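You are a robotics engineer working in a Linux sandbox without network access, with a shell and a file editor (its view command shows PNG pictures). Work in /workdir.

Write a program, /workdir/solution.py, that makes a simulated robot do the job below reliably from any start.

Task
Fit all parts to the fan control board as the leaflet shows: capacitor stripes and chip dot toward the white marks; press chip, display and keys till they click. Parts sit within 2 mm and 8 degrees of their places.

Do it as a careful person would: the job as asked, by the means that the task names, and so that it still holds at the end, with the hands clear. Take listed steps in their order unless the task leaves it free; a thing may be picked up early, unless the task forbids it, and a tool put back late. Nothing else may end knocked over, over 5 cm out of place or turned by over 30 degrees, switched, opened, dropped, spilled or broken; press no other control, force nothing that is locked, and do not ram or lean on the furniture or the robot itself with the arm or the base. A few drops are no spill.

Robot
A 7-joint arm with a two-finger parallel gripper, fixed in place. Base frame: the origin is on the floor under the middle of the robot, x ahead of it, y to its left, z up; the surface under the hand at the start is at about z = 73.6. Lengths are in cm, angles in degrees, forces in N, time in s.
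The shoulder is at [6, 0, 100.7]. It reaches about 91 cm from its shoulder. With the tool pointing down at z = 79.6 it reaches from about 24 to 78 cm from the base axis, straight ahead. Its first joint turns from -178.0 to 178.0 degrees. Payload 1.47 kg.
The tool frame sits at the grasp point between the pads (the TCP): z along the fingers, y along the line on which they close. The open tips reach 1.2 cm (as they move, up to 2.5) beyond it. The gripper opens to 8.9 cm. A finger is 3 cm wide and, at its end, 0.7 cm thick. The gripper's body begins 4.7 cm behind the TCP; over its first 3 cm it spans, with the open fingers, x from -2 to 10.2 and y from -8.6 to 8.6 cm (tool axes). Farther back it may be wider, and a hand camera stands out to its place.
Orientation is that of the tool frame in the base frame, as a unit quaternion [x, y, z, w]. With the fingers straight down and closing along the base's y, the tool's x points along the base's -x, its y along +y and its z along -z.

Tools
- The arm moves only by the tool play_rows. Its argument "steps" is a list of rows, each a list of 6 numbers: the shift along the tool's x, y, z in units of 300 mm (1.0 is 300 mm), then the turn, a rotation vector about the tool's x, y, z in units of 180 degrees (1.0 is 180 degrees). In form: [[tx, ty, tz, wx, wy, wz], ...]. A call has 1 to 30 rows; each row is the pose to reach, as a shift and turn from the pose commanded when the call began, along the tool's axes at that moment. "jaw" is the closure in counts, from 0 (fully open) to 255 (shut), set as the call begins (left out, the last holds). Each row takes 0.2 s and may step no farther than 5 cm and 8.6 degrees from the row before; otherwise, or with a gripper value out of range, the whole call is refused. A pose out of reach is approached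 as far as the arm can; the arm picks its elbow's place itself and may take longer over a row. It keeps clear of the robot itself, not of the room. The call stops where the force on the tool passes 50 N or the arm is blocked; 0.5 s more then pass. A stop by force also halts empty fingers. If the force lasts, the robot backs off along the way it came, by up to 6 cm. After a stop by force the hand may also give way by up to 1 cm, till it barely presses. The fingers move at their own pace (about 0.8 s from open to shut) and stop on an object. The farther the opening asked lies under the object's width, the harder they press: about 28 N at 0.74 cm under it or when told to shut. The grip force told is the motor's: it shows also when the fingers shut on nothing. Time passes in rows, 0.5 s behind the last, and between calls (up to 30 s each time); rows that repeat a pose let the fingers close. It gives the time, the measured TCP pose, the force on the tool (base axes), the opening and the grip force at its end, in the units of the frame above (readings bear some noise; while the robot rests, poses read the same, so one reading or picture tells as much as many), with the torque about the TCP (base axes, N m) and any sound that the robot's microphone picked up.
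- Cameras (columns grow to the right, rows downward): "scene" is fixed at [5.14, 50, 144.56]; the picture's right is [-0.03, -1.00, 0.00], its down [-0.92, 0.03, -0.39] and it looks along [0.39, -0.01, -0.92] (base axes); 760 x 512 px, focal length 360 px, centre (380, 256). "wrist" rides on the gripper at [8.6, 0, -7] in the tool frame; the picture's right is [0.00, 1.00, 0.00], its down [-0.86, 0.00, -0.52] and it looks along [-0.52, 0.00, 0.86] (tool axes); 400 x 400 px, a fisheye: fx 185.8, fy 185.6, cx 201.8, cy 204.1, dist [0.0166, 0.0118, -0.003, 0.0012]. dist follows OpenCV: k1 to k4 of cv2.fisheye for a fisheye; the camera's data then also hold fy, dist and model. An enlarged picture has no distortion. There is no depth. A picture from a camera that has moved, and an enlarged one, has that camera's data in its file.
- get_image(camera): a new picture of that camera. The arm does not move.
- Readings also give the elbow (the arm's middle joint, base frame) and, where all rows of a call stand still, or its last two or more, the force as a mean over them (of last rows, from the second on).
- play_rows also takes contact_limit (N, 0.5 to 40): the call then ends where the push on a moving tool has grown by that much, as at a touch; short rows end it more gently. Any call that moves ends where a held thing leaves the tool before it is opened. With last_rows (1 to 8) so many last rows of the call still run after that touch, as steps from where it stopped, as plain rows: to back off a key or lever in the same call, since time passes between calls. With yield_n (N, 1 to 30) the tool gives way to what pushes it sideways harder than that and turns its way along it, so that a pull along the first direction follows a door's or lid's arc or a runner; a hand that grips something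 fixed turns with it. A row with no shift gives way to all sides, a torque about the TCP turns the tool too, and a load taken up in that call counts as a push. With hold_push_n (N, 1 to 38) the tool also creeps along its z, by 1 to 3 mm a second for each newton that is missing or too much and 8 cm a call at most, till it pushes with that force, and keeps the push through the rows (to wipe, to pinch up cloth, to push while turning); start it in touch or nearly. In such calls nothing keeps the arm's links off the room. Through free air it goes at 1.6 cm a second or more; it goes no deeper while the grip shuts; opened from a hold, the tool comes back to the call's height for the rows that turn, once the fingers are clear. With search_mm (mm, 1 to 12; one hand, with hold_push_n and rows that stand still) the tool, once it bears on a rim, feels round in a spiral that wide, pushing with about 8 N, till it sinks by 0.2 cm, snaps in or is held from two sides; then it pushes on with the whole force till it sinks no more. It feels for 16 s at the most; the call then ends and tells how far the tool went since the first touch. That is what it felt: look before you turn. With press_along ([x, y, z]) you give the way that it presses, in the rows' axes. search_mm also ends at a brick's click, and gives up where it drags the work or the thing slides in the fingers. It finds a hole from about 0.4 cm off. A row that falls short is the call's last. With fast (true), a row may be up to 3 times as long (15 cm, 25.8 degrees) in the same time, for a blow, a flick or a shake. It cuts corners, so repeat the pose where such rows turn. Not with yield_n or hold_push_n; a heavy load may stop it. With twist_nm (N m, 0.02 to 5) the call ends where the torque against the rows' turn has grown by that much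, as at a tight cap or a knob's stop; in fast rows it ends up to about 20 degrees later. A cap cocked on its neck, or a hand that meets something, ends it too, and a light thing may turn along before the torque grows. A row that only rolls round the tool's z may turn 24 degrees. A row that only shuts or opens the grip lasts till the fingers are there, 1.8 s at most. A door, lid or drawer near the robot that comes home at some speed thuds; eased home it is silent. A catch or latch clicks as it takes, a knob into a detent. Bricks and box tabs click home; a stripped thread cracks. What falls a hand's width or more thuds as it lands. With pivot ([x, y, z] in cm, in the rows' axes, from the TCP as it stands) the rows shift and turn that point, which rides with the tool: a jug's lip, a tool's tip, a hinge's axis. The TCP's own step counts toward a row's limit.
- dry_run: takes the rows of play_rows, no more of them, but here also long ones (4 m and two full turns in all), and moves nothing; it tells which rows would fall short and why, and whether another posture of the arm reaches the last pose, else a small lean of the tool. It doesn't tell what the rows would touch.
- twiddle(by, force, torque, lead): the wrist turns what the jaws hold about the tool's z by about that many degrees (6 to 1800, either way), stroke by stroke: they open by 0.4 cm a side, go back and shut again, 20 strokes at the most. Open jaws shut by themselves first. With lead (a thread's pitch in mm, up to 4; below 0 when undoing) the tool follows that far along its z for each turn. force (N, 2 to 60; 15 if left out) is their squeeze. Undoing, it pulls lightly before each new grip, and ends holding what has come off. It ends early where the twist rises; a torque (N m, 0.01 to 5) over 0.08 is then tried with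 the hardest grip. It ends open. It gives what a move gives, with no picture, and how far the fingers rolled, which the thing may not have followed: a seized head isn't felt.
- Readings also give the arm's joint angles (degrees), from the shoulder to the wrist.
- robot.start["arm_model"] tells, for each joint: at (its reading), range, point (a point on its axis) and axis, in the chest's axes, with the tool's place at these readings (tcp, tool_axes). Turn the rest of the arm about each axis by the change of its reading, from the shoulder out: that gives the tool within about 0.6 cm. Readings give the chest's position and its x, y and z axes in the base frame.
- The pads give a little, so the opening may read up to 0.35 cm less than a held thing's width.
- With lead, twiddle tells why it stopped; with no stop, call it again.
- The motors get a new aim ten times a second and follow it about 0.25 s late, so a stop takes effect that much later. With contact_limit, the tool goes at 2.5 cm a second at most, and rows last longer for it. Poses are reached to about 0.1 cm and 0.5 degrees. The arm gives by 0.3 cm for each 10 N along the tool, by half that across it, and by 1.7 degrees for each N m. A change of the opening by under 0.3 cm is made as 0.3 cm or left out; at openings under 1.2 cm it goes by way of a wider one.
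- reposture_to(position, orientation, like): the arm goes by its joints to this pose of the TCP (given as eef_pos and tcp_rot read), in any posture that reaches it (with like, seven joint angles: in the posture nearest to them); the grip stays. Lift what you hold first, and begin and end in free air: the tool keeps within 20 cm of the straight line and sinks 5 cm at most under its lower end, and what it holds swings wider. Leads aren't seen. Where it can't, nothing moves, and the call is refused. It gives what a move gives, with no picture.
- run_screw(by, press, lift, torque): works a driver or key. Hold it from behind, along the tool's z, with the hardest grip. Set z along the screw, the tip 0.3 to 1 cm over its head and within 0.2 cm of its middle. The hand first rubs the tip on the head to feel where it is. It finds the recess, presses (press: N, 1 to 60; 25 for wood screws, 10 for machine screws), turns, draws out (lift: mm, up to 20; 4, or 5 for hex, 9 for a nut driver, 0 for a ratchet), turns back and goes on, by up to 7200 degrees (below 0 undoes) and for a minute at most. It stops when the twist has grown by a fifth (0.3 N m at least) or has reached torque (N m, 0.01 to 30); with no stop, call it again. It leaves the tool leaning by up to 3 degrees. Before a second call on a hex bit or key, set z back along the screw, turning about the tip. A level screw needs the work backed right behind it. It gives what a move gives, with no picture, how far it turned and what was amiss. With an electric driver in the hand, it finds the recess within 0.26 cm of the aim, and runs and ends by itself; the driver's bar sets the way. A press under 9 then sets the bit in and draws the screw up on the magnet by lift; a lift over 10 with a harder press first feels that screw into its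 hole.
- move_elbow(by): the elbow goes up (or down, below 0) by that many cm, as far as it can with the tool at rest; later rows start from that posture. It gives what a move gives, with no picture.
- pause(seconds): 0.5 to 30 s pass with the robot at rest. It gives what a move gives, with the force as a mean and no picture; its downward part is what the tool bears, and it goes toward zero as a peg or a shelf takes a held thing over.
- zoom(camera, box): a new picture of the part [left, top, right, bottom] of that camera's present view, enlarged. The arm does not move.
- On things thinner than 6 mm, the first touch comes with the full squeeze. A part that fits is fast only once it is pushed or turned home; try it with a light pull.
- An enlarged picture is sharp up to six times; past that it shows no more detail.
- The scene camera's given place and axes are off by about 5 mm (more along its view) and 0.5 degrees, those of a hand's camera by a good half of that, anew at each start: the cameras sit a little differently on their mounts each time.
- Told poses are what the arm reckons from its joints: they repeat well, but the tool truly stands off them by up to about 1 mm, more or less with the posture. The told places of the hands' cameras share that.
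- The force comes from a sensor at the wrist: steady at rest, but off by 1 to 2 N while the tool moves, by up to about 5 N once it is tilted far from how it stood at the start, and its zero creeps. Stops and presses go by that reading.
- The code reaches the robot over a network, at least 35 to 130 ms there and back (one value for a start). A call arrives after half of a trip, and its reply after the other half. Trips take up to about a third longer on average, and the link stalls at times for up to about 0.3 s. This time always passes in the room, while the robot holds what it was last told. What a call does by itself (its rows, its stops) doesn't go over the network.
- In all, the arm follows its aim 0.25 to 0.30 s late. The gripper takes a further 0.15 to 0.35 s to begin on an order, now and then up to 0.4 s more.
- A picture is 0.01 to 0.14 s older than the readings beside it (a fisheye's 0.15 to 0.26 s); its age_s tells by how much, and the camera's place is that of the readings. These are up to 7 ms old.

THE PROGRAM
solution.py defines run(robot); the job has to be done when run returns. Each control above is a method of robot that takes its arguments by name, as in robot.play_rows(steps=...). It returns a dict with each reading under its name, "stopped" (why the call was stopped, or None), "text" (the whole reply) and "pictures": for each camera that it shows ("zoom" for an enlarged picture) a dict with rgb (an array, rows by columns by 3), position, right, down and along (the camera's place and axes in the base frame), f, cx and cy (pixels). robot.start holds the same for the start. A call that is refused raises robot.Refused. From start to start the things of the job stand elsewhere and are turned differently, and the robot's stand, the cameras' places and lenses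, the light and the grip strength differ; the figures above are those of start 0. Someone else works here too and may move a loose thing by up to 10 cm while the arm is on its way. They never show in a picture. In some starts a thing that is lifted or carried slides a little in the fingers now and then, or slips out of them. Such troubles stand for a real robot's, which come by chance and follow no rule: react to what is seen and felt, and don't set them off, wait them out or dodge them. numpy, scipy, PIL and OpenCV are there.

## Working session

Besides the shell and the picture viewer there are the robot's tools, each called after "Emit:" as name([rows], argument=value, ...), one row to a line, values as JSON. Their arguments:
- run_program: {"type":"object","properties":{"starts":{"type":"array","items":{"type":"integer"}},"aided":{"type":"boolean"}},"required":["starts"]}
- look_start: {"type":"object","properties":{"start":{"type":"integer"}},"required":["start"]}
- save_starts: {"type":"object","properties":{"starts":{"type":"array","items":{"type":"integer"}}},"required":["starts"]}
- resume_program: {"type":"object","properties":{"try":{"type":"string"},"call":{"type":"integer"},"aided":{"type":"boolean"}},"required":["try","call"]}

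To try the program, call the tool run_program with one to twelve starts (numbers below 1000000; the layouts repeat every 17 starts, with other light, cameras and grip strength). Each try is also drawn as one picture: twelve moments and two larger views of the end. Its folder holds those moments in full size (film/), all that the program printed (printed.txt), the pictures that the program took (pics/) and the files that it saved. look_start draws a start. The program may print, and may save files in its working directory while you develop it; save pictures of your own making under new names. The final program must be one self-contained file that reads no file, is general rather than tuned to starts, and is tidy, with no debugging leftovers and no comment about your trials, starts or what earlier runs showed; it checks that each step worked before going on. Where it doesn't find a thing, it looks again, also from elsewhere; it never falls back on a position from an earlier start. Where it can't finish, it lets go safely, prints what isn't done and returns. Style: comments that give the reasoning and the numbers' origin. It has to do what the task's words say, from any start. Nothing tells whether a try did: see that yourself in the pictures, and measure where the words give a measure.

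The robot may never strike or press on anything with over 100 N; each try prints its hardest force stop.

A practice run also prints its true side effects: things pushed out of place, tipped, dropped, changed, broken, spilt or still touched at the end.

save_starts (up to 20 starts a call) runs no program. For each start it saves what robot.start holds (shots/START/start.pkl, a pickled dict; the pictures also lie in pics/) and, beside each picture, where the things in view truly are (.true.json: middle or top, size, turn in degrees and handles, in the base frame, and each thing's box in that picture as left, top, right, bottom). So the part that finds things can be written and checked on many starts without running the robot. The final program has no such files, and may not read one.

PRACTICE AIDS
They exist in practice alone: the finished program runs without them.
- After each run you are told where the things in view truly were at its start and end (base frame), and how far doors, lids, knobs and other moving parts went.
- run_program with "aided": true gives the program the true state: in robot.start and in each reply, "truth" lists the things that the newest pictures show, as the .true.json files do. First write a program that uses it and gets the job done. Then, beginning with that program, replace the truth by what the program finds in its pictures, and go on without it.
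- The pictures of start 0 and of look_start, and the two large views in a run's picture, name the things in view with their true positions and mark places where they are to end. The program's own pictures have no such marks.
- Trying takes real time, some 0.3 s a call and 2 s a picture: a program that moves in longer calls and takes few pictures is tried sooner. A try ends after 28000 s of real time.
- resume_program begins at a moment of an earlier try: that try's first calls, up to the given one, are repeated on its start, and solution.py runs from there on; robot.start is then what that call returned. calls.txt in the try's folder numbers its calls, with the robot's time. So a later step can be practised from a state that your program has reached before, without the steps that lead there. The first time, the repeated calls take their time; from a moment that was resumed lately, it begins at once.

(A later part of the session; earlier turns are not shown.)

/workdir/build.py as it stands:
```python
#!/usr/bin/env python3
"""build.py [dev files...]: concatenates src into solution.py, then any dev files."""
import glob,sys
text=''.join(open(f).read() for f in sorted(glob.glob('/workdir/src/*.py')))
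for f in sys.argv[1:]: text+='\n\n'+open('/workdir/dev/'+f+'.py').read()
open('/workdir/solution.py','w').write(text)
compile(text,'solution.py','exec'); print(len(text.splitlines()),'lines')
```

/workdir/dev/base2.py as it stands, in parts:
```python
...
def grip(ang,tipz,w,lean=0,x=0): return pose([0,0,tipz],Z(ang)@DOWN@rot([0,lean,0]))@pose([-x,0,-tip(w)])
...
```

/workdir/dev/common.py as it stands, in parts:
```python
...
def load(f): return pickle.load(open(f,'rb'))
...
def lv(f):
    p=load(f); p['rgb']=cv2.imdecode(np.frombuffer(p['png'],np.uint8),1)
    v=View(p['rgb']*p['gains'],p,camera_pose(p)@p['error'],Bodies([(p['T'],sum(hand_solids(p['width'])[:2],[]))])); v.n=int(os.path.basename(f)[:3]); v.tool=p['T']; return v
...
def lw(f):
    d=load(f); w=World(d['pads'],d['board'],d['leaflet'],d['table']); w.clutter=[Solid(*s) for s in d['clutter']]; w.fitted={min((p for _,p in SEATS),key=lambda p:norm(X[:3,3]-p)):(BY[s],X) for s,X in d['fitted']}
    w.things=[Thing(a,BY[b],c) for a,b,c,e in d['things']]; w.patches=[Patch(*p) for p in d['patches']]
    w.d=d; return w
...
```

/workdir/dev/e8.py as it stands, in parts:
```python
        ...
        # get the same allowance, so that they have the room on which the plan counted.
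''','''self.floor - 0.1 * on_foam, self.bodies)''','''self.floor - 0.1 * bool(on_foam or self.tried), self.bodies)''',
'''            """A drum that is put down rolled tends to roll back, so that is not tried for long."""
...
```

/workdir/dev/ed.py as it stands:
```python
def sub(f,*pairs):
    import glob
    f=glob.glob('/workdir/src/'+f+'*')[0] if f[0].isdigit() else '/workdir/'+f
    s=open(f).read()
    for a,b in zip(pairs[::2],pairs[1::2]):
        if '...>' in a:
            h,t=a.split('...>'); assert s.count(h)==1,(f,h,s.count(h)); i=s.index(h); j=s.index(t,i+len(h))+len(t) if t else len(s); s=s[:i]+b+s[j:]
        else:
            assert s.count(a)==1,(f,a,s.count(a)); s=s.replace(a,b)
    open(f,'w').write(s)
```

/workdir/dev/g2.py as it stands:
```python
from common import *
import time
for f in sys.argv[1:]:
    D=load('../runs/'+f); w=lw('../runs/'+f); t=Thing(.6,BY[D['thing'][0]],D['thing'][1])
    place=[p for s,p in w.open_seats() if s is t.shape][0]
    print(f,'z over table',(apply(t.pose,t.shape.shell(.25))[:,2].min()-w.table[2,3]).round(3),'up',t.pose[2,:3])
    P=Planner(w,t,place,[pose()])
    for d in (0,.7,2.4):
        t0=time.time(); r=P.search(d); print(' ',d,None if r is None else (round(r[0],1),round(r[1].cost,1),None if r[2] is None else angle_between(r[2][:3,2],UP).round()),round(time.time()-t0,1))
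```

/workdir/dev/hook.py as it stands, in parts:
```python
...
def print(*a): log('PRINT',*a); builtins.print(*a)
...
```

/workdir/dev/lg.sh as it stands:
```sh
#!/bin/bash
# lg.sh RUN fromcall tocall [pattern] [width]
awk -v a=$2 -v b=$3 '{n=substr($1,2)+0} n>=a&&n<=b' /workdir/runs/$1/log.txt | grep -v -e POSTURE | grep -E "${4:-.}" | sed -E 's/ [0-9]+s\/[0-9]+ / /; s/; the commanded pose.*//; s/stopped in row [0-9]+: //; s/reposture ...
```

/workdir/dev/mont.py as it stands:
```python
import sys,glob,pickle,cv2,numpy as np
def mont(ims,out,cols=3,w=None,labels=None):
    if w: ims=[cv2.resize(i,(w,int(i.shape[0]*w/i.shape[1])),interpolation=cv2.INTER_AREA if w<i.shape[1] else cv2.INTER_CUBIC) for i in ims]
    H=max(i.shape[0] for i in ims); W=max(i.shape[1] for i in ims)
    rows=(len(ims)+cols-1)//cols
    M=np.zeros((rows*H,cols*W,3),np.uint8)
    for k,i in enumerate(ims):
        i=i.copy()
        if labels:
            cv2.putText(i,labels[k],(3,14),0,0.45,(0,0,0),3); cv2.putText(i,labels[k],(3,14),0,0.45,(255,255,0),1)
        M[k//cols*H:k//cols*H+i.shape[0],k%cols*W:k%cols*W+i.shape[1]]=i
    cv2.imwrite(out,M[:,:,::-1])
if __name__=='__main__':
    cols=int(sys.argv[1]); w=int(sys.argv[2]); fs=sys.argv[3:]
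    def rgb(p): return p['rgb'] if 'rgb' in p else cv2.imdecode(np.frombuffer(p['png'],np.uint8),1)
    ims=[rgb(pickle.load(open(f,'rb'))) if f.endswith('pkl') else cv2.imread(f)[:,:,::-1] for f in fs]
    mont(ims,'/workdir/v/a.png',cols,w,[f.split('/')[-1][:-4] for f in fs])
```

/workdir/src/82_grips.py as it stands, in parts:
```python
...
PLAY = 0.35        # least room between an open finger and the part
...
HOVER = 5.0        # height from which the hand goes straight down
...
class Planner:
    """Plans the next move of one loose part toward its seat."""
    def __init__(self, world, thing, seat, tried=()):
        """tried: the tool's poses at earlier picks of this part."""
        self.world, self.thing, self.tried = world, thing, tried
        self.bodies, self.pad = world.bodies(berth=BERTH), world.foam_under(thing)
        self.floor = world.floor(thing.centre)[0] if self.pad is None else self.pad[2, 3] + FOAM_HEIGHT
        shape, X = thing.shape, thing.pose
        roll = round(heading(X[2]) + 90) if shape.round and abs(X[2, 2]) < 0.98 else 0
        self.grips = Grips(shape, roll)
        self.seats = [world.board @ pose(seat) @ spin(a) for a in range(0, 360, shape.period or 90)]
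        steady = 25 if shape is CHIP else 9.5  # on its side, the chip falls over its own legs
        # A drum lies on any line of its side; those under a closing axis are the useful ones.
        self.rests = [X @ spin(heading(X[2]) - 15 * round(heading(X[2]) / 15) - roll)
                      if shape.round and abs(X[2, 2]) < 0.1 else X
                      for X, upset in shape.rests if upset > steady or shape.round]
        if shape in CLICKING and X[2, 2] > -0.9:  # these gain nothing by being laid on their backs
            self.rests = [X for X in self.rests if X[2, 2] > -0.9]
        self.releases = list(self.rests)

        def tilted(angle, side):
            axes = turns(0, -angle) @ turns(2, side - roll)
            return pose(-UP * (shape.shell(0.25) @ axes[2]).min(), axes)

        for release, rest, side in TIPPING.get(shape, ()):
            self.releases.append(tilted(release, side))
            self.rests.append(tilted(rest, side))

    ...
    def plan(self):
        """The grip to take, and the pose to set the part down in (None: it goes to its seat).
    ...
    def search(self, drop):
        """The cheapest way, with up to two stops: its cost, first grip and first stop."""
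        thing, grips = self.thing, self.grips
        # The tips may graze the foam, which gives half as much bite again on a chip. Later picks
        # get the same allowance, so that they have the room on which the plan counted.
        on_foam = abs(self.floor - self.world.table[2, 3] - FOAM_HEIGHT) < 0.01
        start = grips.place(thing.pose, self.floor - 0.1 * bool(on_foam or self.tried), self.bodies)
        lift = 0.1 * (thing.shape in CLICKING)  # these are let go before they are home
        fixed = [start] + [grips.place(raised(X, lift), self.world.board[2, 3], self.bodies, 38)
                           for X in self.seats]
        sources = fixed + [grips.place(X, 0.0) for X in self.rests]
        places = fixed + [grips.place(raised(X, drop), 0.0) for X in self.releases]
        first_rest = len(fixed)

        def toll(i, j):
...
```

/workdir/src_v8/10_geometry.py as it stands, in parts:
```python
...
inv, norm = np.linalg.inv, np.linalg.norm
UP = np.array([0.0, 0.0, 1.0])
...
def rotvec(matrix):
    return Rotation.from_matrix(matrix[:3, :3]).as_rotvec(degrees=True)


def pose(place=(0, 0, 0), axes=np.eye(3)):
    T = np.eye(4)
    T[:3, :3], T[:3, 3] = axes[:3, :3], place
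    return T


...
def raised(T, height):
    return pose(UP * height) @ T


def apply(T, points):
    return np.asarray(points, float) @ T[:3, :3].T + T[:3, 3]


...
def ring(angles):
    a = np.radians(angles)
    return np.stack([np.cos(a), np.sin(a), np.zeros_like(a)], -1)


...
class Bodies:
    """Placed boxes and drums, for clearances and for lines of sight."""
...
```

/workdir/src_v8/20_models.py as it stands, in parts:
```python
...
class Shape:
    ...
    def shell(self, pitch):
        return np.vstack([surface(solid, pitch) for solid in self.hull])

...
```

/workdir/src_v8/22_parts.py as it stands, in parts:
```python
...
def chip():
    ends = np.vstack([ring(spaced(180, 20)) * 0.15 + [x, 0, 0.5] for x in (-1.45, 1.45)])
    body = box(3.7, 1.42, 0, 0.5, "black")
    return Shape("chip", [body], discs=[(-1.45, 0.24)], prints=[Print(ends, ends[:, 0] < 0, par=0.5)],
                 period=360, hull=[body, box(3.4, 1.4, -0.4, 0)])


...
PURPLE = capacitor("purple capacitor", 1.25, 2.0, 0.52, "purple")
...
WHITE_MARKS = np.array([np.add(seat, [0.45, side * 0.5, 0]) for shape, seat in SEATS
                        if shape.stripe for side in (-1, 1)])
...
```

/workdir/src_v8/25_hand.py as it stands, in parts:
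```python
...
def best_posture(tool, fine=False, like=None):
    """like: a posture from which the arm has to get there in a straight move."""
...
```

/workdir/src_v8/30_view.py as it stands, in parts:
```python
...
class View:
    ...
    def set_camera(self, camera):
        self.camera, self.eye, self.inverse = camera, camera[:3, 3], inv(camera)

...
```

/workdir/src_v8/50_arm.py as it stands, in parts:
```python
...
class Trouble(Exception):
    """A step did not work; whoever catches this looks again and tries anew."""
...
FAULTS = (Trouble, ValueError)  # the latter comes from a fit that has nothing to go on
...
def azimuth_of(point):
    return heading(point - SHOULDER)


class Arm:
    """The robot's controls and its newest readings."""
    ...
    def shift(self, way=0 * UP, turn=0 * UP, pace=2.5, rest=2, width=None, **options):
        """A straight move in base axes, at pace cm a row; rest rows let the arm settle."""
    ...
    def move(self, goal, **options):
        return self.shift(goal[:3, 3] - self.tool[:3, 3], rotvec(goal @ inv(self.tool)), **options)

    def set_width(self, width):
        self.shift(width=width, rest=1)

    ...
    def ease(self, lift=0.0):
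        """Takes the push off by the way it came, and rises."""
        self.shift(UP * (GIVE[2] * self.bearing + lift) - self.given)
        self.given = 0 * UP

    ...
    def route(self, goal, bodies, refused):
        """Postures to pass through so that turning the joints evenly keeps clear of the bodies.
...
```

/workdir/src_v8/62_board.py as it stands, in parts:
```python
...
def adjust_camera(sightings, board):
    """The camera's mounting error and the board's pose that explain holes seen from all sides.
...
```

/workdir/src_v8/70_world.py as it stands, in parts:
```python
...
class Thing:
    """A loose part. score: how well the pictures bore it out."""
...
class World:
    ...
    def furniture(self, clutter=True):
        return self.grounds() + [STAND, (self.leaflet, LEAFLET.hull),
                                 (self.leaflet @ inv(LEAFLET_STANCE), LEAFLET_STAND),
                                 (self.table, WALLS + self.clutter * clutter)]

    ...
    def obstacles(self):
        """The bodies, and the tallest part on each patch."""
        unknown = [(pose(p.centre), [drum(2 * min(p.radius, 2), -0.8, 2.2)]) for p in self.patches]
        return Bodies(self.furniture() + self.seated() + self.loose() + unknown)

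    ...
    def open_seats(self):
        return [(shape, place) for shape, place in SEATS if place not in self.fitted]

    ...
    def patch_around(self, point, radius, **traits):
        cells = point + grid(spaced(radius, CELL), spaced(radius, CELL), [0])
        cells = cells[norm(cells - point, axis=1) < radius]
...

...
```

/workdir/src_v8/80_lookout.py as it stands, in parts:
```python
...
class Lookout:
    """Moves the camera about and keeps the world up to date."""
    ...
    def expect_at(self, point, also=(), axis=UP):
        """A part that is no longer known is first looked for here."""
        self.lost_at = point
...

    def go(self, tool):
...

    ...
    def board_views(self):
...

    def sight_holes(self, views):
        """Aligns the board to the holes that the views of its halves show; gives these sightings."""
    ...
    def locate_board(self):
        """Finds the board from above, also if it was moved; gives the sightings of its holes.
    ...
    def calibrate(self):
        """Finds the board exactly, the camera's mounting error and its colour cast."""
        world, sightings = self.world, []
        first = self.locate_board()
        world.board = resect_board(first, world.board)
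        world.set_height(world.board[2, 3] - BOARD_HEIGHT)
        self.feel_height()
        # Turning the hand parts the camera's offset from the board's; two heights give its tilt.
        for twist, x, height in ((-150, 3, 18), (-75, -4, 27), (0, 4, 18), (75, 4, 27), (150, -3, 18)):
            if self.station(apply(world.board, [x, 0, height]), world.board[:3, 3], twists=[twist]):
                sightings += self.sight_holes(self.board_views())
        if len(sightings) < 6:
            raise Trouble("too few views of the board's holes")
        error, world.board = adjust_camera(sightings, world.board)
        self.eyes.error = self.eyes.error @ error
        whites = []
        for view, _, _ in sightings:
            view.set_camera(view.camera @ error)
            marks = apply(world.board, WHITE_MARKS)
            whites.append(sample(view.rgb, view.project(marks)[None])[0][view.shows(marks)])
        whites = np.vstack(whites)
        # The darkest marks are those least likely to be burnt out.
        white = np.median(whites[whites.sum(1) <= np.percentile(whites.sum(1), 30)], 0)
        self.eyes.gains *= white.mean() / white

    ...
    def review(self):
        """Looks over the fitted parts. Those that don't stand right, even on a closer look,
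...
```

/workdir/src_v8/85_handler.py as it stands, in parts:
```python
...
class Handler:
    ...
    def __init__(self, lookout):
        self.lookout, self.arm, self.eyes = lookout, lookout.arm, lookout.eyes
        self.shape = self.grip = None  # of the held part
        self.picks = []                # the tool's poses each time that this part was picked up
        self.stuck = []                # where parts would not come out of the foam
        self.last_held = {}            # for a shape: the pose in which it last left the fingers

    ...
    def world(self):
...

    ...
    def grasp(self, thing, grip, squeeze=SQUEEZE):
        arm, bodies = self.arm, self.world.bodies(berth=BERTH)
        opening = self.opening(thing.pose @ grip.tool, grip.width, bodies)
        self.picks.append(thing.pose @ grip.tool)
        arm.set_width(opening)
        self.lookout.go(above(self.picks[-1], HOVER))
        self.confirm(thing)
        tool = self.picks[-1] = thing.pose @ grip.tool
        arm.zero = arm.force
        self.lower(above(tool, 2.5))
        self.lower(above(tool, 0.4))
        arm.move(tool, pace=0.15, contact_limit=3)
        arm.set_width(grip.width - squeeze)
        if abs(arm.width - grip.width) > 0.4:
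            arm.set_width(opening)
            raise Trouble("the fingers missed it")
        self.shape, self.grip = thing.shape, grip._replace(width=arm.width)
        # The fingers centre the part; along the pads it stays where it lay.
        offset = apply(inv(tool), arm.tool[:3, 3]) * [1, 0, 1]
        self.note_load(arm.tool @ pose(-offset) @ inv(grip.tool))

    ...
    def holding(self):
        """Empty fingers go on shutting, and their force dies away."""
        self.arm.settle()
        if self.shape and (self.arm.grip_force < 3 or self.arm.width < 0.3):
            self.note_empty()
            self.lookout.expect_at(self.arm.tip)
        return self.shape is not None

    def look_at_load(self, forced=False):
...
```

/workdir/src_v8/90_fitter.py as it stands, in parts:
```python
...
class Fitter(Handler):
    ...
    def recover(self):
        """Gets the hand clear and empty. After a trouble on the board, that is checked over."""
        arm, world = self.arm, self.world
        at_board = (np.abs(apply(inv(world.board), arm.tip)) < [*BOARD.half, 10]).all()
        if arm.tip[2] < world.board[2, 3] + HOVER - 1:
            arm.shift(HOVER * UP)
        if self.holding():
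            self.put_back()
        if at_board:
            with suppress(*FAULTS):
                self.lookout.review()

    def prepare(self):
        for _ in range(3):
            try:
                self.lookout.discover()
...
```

```bash
cd /workdir/dev && cat > e12.py <<'EOF'
from ed import sub
sub('80','''        world, sightings = self.world, []
        first = self.locate_board()
''','''        world, stations = self.world, []
        first = self.locate_board()
''','''                sightings += self.sight_holes(self.board_views())
        if len(sightings) < 6:
...>            marks = apply(world.board, WHITE_MARKS)
''','''                stations.append(self.board_views())
        # A large error mixes up neighbouring holes, so they are matched anew as it shrinks.
        for _ in range(4):
            sightings = [sighting for views in stations for sighting in self.sight_holes(views)]
            if len(sightings) < 6:
                raise Trouble("too few views of the board's holes")
            error, world.board = adjust_camera(sightings, world.board)
            self.eyes.error = self.eyes.error @ error
            for view in sum(stations, []):
                view.set_camera(view.camera @ error)
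        whites = []
        for view, _, _ in sightings:
            marks = apply(world.board, WHITE_MARKS)
''')
sub('82','''        # The tips may graze the foam, which gives half as much bite again on a chip. Later picks
        # get the same allowance, so that they have the room on which the plan counted.
''','''        # The tips may graze the foam, which gives half as much bite again on a chip.
''','''self.floor - 0.1 * bool(on_foam or self.tried), self.bodies)''','''self.floor - 0.1 * on_foam, self.bodies)''',
'''        shape, X = thing.shape, thing.pose
        roll = round(''','''        # The height of the ground was felt, so it is known better than that of what lies on it.
        gap = apply(thing.pose, thing.shape.shell(0.25))[:, 2].min() - self.floor
        if abs(gap) < 0.15:
            thing.pose = raised(thing.pose, -gap)
        shape, X = thing.shape, thing.pose
        roll = round(''')
sub('85','''        arm.move(tool, pace=0.15, contact_limit=3)
        arm.set_width(grip.width - squeeze)
''','''        arm.move(tool, pace=0.15, contact_limit=3)
        if arm.bearing > 1.5:  # fingers that shut while they bear on the ground jam against it
            arm.ease()
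        arm.set_width(grip.width - squeeze)
''','''        self.last_held = {} ''','''        self.slipped = False           # a part has left the fingers by itself
        self.last_held = {} ''',
'''            self.lookout.expect_at(self.arm.tip)
        return self.shape is not None
''','''            self.slipped = True
            self.lookout.expect_at(self.arm.tip)
        return self.shape is not None

    def empty_hand(self):
        """What slips may lodge between the knuckles, so the hand is opened where the part came from.

        It goes low, unless the part has likely fallen back there.
        """
        arm, tool = self.arm, self.picks[-1]
        self.slipped, near = False, norm((arm.tool - tool)[:2, 3]) < 6
        if not near:
            self.lookout.go(raised(tool, HOVER))
            arm.move(raised(tool, 0.7), pace=0.2, contact_limit=3)
        arm.set_width(self.grip.width + 2 * PLAY)
        if not near:
            self.world.patches.append(self.world.patch_around(arm.tool[:3, 3], 2.8))
            arm.shift(HOVER * UP)
''')
sub('90','''        if at_board:
            with suppress(*FAULTS):
                self.lookout.review()
''','''        with suppress(*FAULTS):
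            if self.slipped:
                self.empty_hand()
            if at_board:
                self.lookout.review()
''')
EOF
python3 e12.py; cat > g13.py <<'EOF'
"""calibration replay with added errors"""
from common import *
from types import SimpleNamespace as NS
def job(a):
    d,extra=a; d='../runs/'+d
    w=lw(sorted(glob.glob(d+'/w0*.pk'))[0]); L=Lookout(None,None); L.world=w
    F=sorted(glob.glob(d+'/0[0-2]*_board_views.pkl'))[-10:]; V=[lv(f) for f in F]; E=pose(extra)
    for v in V: v.set_camera(v.camera@E)
    st=[V[k:k+2] for k in range(0,10,2)]; out=f'{d[-3:]} {extra}'
    for it in range(4):
        S=[s for vs in st for s in L.sight_holes(vs)]
        if len(S)<6: return out+' few'
        e,w.board=adjust_camera(S,w.board); E=E@e
        for v in V: v.set_camera(v.camera@e)
        out+=f' | {sum(len(s[1]) for s in S)} {E[2,3]:.2f}'
    return out+f' {E[:3,3].round(2)} {rotvec(E).round(2)}'
for s in Pool(2).imap(job,[('041_start131',[0,0,0]),('041_start131',[0,0,-.3]),('041_start131',[.5,0,-.1]),('041_start131',[0,0,2.3]),('041_start128',[0,0,0]),('041_start128',[0,.6,-.8]),('041_start129',[-.5,0,.8]),('041_start127',[0,0,-.7])]): print(s)
EOF
python3 g13.py; cat > g14.py <<'EOF'
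from common import *
f='../runs/041_start129/p0958.pk'; D=load(f); w=lw(f); t=Thing(.6,PURPLE,D['thing'][1]); place=[p for s,p in w.open_seats() if s is t.shape][0]
g,X=Planner(w,t,place,[pose()]*4).plan(); goal=raised(X@g.tool,HOVER)
a=Arm.__new__(Arm); p=load(glob.glob('../runs/041_start129/245_*')[0]); a.tool,a.joints,a.width=p['T'],p['q'],p['width']; a.load=apply(inv(g.tool),PURPLE.shell(.6))
q,s=best_posture(goal,fine=True); print(a.joints,q.round(),s,a.gap(w.obstacles(),q),goal[:3,2])
try: print(a.route(goal,w.obstacles(),[]))
except NoWay as e: print(e)
EOF
python3 g14.py; ./lg.sh 041_start129 965 972 . 120
```

```text
131 [0, 0, 0] | 76 0.86 | 142 0.92 | 142 0.92 | 142 0.92 [-0.12 -0.38  0.92] [ 0.13 -0.28  0.23]
131 [0, 0, -0.3] | 59 0.82 | 142 0.92 | 142 0.92 | 142 0.92 [-0.12 -0.38  0.92] [ 0.13 -0.28  0.23]
131 [0.5, 0, -0.1] | 69 0.25 | 120 0.89 | 142 0.92 | 142 0.92 [-0.12 -0.38  0.92] [ 0.13 -0.28  0.23]
131 [0, 0, 2.3] | 62 0.94 | 141 0.92 | 142 0.92 | 142 0.92 [-0.12 -0.38  0.92] [ 0.13 -0.28  0.23]
128 [0, 0, 0] | 138 0.35 | 138 0.35 | 138 0.35 | 138 0.35 [-0.08  0.    0.35] [ 0.17  0.01 -0.04]
128 [0, 0.6, -0.8] | 54 -0.32 | 102 0.30 | 139 0.35 | 138 0.35 [-0.08  0.    0.35] [ 0.17  0.01 -0.04]
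129 [-0.5, 0, 0.8] | 61 -0.32 | 146 -0.41 | 146 -0.41 | 146 -0.41 [-0.11  0.04 -0.41] [-0.21  0.08 -0.11]
127 [0, 0, -0.7] | 78 0.33 | 137 0.49 | 138 0.49 | 139 0.49 [-0.13  0.13  0.49] [-0.03  0.21 -0.28]
[ -4.6  28.4   0.1 102.6  17.7  67.4  44.3] [ -29.   52.   -0.  107. -103.  -68.   23.] 0.17415411320706528 0.5822486877441406 [ 0.383  0.821 -0.423]
no free way leads there
971 v246] load [-.01 -.04 -.02] [-. -. .] w 1.29 22.8 sup .7 T[.02 .08 .02] tilt 180/176 yaw -6
971 v246] PRINT purple: no free way leads there
```

```bash
cd /workdir/dev && cat >> g14.py <<'EOF'
O=w.obstacles(); inward=-ring(azimuth_of(goal[:3,3]))
for way in (6*UP,12*UP+6*inward,6*UP+12*inward,20*UP):
    for like in (None,q):
        r,s=best_posture(pose(way)@goal,like=like); print(way.round(),r.round(),round(s,1),round(a.gap(O,r),1),round(min(a.gap(O,x) for x in np.linspace(q,r,12)),1))
for k,b in enumerate(w.furniture()): print(k,round(a.gap(Bodies([b]),q),1),end='; ')
EOF
python3 g14.py
```

```text
[ -4.6  28.4   0.1 102.6  17.7  67.4  44.3] [ -29.   52.   -0.  107. -103.  -68.   23.] 0.17415411320706528 0.5822486877441406 [ 0.383  0.821 -0.423]
no free way leads there
[0. 0. 6.] [ -15.   15.   -8.  131.   79.   69. -143.] 0.2 3.0 -5.0
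[0. 0. 6.] [ -31.   43.    3.  109. -107.  -68.   31.] 0.3 -0.2 -0.2
[-6. -0. 12.] [ -38.   -2.   12.  141.   72.   72. -137.] 0.1 3.0 -5.0
[-6. -0. 12.] [ -34.   28.    1.  123. -110.  -72.   31.] 0.2 3.0 0.6
[-12.  -0.   6.] [ -54.   -1.   23.  151.   72.   72. -149.] 0.2 3.0 -5.0
[-12.  -0.   6.] [ -35.   31.   -4.  135. -109.  -71.   13.] 0.3 3.0 0.6
[ 0.  0. 20.] [  13.   -2.  -35.  128.   70.   73. -123.] 0.2 3.0 -5.0
[ 0.  0. 20.] [ -28.   27.   -0.  104. -111.  -76.   51.] 0.3 -1.8 -2.1
0 3.0; 1 3.0; 2 3.0; 3 3.0; 4 3.0; 5 3.0; 6 3.0; 7 0.6; 
```

```bash
cd /workdir/dev && cat > e13.py <<'EOF'
from ed import sub
sub('50','''            for way in (6 * UP, 12 * UP + 6 * inward):
                posture, strain = best_posture(pose(way) @ tool)
''','''            for way, like in product((6 * UP, 12 * UP + 6 * inward), (joints, None)):
                posture, strain = best_posture(pose(way) @ tool, like=like)
''')
EOF
python3 e13.py; python3 g14.py | head -2 | cut -c1-300; python3 g2.py 040_start116/p0575.pk 040_start118/p2036.pk; timeout 280 python3 p7.py 2>&1 | cut -c1-150 | tail -18; cd ..; python3 build.py; python3 dev/lint.py
```

```text
[ -4.6  28.4   0.1 102.6  17.7  67.4  44.3] [ -29.   52.   -0.  107. -103.  -68.   23.] 0.17415411320706528 0.5822486877441406 [ 0.383  0.821 -0.423]
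no free way leads there
040_start116/p0575.pk z over table -0.019 up [ 0. -0. -1.]
  0 None 0.1
  0.7 (np.float64(14.6), np.float64(0.8), np.float64(180.0)) 0.1
  2.4 (np.float64(21.4), np.float64(0.8), np.float64(180.0)) 0.1
040_start118/p2036.pk z over table -0.048 up [-0.983 -0.182  0.   ]
  0 (np.float64(9.4), np.float64(7.4), None) 0.1
  0.7 (np.float64(9.4), np.float64(7.4), None) 0.1
  2.4 (np.float64(9.4), np.float64(7.4), None) 0.1
Traceback (most recent call last):
  File "/workdir/dev/p7.py", line 31, in <module>
    for s in Pool(2).imap(job,[RUNS[k] for k in eval(sys.argv[1])]): print(s,flush=True)
                                                     ~~~~~~~~^^^
IndexError: list index out of range
2887 lines
unused ['_', '__init__', 'run', 'weight']
undefined set()
long []
```

```bash
cd /workdir/dev && cat >> g14.py <<'EOF'
print()
r,s=best_posture(pose(12*UP+6*inward)@goal,like=q)
print([round(float(a.gap(O,x)),2) for x in np.linspace(q,r,12)])
for hub in ([q[0],-20,0,120,0,80,q[6]],[a.joints[0],-20,0,120,0,80,q[6]],[q[0],-20,0,110,*q[4:]],[q[0],0,0,90,*q[4:]]):
    G=[a.gap(O,x) for x in np.linspace(r,hub,30)]; k=np.argmin(G); x=np.linspace(r,hub,30)[k]
    print(np.round(hub),round(min(G),1),k,[round(float(a.gap(Bodies([b]),x)),1) for b in w.furniture()], round(min(a.gap(O,x) for x in np.linspace(hub,[q[0],-20,0,120,0,80,q[6]],30)),1))
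EOF
python3 g14.py | tail -5 | cut -c1-300; timeout 500 python3 p7.py "range(17)" 2>&1 | cut -c1-140 | tail -18
```

```text
[0.58, 0.68, 0.83, 1.01, 1.23, 1.5, 1.8, 2.13, 2.51, 2.92, 3.0, 3.0]
[-29. -20.   0. 120.   0.  80.  23.] -5.0 10 [3.0, 3.0, 3.0, 3.0, 3.0, 3.0, 3.0, -5.0] 3.0
[ -5. -20.   0. 120.   0.  80.  23.] -5.0 15 [3.0, 3.0, 3.0, 3.0, 3.0, 3.0, 3.0, -5.0] 3.0
[ -29.  -20.    0.  110. -103.  -68.   23.] 3.0 0 [3.0, 3.0, 3.0, 3.0, 3.0, 3.0, 3.0, 3.0] -5.0
[ -29.    0.    0.   90. -103.  -68.   23.] 0.5 12 [3.0, 3.0, 3.0, 3.0, 3.0, 3.0, 3.0, 0.5] -5.0
029_start34 14s: brown  t90 >t180 c3.1 >t90 c2.9 seat c3.7 | choke t90 >t90 c1.5 >t90 c1.5 seat c4.3
020_start1 19s: choke t90 >t90d c1.2 >t180 c4.0 >t90 c3.6 seat c4.4 | yellow t90 >t90 c0.8 >t180 c2.9 >t90 c1.7 seat c2.5
020_start2 13s: brown  t90 >t180 c3.5 >t90 c3.0 seat c3.7
029_start37 21s: buried chip 0.44 | buried chip 0.64 | buried chip 0.62 | buried chip 0.62 | choke t90 >t90 c3.9 >t180 c4.2 >t90 c3.6 seat c
021_start4 13s: choke t90 >t90 c2.1 >t90 c1.0 seat c4.2 | yellow t180 >t90d c5.8 seat c2.5
029_start39 18s: buzzer t0 >t25 c1.2 >t25 c1.1 >t25 c1.1 >t25 c1.1 >t25 c1.1 LOOP | brown  t90 >t180 c3.2 >t90 c3.0 seat c3.7 | choke t90 se
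029_start40 15s: buried chip 0.60 | buried chip 0.66 | buried chip 0.73 | brown  t90 >t90d c1.0 >t180 c3.2 >t90 c3.0 seat c3.6
029_start41 11s: choke t90 >t90 c1.3 seat c5.9 | grey c t90 >t180 c2.3 >t90 c1.6 seat c2.4
029_start42 17s: brown  t90 >t180 c3.2 >t90 c3.0 seat c3.7 | yellow t90 >t90 c1.0 >t180 c2.8 >t90 c1.7 seat c2.5 | cooler t90 >t180 c1.8 >t9
019_start9 12s: brown  t93 >t180 c2.3 >t90 c3.0 seat c3.7
029_start44 13s: choke t90 >t90d c2.0 seat c5.2 | yellow t90 >t90 c1.2 >t180 c2.8 >t90 c1.7 seat c2.4
029_start45 25s: buried display 0.38 | buried grey capacitor 0.59 | buzzer t0 >t25 c1.6 >t25 c1.1 >t25 c1.1 >t25 c1.1 >t25 c1.1 LOOP | brown
029_start46 17s: buzzer t0 >t25 c1.3 >t25 c1.1 >t25 c1.1 >t25 c1.1 >t25 c1.1 LOOP
029_start47 20s: buried chip 0.40 | buried display 0.45 | buried chip 0.38 | buried display 0.41 | buried display 0.41 | brown  t90 >t180 c3
021_start14 13s: brown  t90 >t180 c3.1 >t90 c2.9 seat c3.7
029_start49 28s: buried chip 0.72 | buzzer t31 >t31 c2.1 >t25 c1.2 >t25 c1.5 >t25 c1.5 >t25 c1.5 LOOP | brown  t90 >t180 c3.2 >t90 c3.0 seat
029_start50 12s: brown  t90 >t180 c3.2 >t90 c2.9 seat c3.6 | yellow t91 seat c7.3
```

```bash
cd /workdir/dev && cat > e14.py <<'EOF'
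from ed import sub
sub('50','''            # Drawn in, 30 cm over the table, the hand is free to turn any way.
            stops += [np.array([joints[0], -20, 0, 120, 0, 80, q[6]]) for q in (first, last)]
''','''            # Drawn in, 30 cm over the table, the hand is free to turn; but only away from the wall.
            stops += [np.array([joints[0], -20, 0, 120, 0, 80, q[6]]) for q in (first, last)]
            stops += [np.array([azimuth, -20, 0, 110, *joints[4:]]) for azimuth in (joints[0], 30)]
''')
EOF
grep -q "only away from the wall" ../src/50_arm.py || python3 e14.py; python3 g14.py | head -3 | cut -c1-420; cat p7.py | sed -n 1,14p | cut -c1-220
```

```text
[ -4.6  28.4   0.1 102.6  17.7  67.4  44.3] [ -29.   52.   -0.  107. -103.  -68.   23.] 0.17415411320706528 0.5822486877441406 [ 0.383  0.821 -0.423]
[array([ 30. , -20. ,   0. , 110. ,  17.7,  67.4,  44.3]), array([ -29.137,   51.527,   -0.005,  106.841, -103.475,  -68.366,   23.3  ])]
[0. 0. 6.] [ -15.   15.   -8.  131.   79.   69. -143.] 0.2 3.0 -5.0
from common import *
RUNS=['029_start34','020_start1','020_start2','029_start37','021_start4','029_start39','029_start40','029_start41','029_start42','019_start9','029_start44','029_start45','029_start46','029_start47','021_start14','029_sta
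def settle(shape,Y,w):
    low=apply(Y,shape.shell(0.25))[:,2].min()-w.table[2,3]; X=raised(Y,-low)
    if shape in TIPPING:
        z=Y[:3,2]; to=UP*np.sign(z[2]) if abs(z[2])>(.3 if shape in(CHIP,DISPLAY) else .7) else unit(z*[1,1,0]); R=rot(swing(z,to))@Y[:3,:3]; c=apply(Y,shape.middle); X=pose(c-R@shape.middle,R)
        X=raised(X,w.table[2,3]-apply(X,shape.shell(0.25))[:,2].min())
    return X,low
def job(r):
    w=lw(sorted(glob.glob(f'../runs/{r}/p0*.pk'))[0])
    if 'thing' in w.d: n,X=w.d['thing']; w.things.append(Thing(1,BY[n],X))
    F=Bodies(w.furniture(False)); out=[f'buried {t.shape.name} {t.score:.2f}' for t in w.things if buried(t.shape,t.pose,F)>=.05]; w.things=[t for t in w.things if buried(t.shape,t.pose,F)<.05]
    t00=time.time()
    for shape,seat in SEATS:
```

```bash
cd /workdir && python3 build.py && python3 dev/lint.py && rm -rf src_v9 && cp -r src src_v9 && cp solution.py solution_v9.py
```

```text
2888 lines
unused ['_', '__init__', 'run', 'weight']
undefined set()
long []
```

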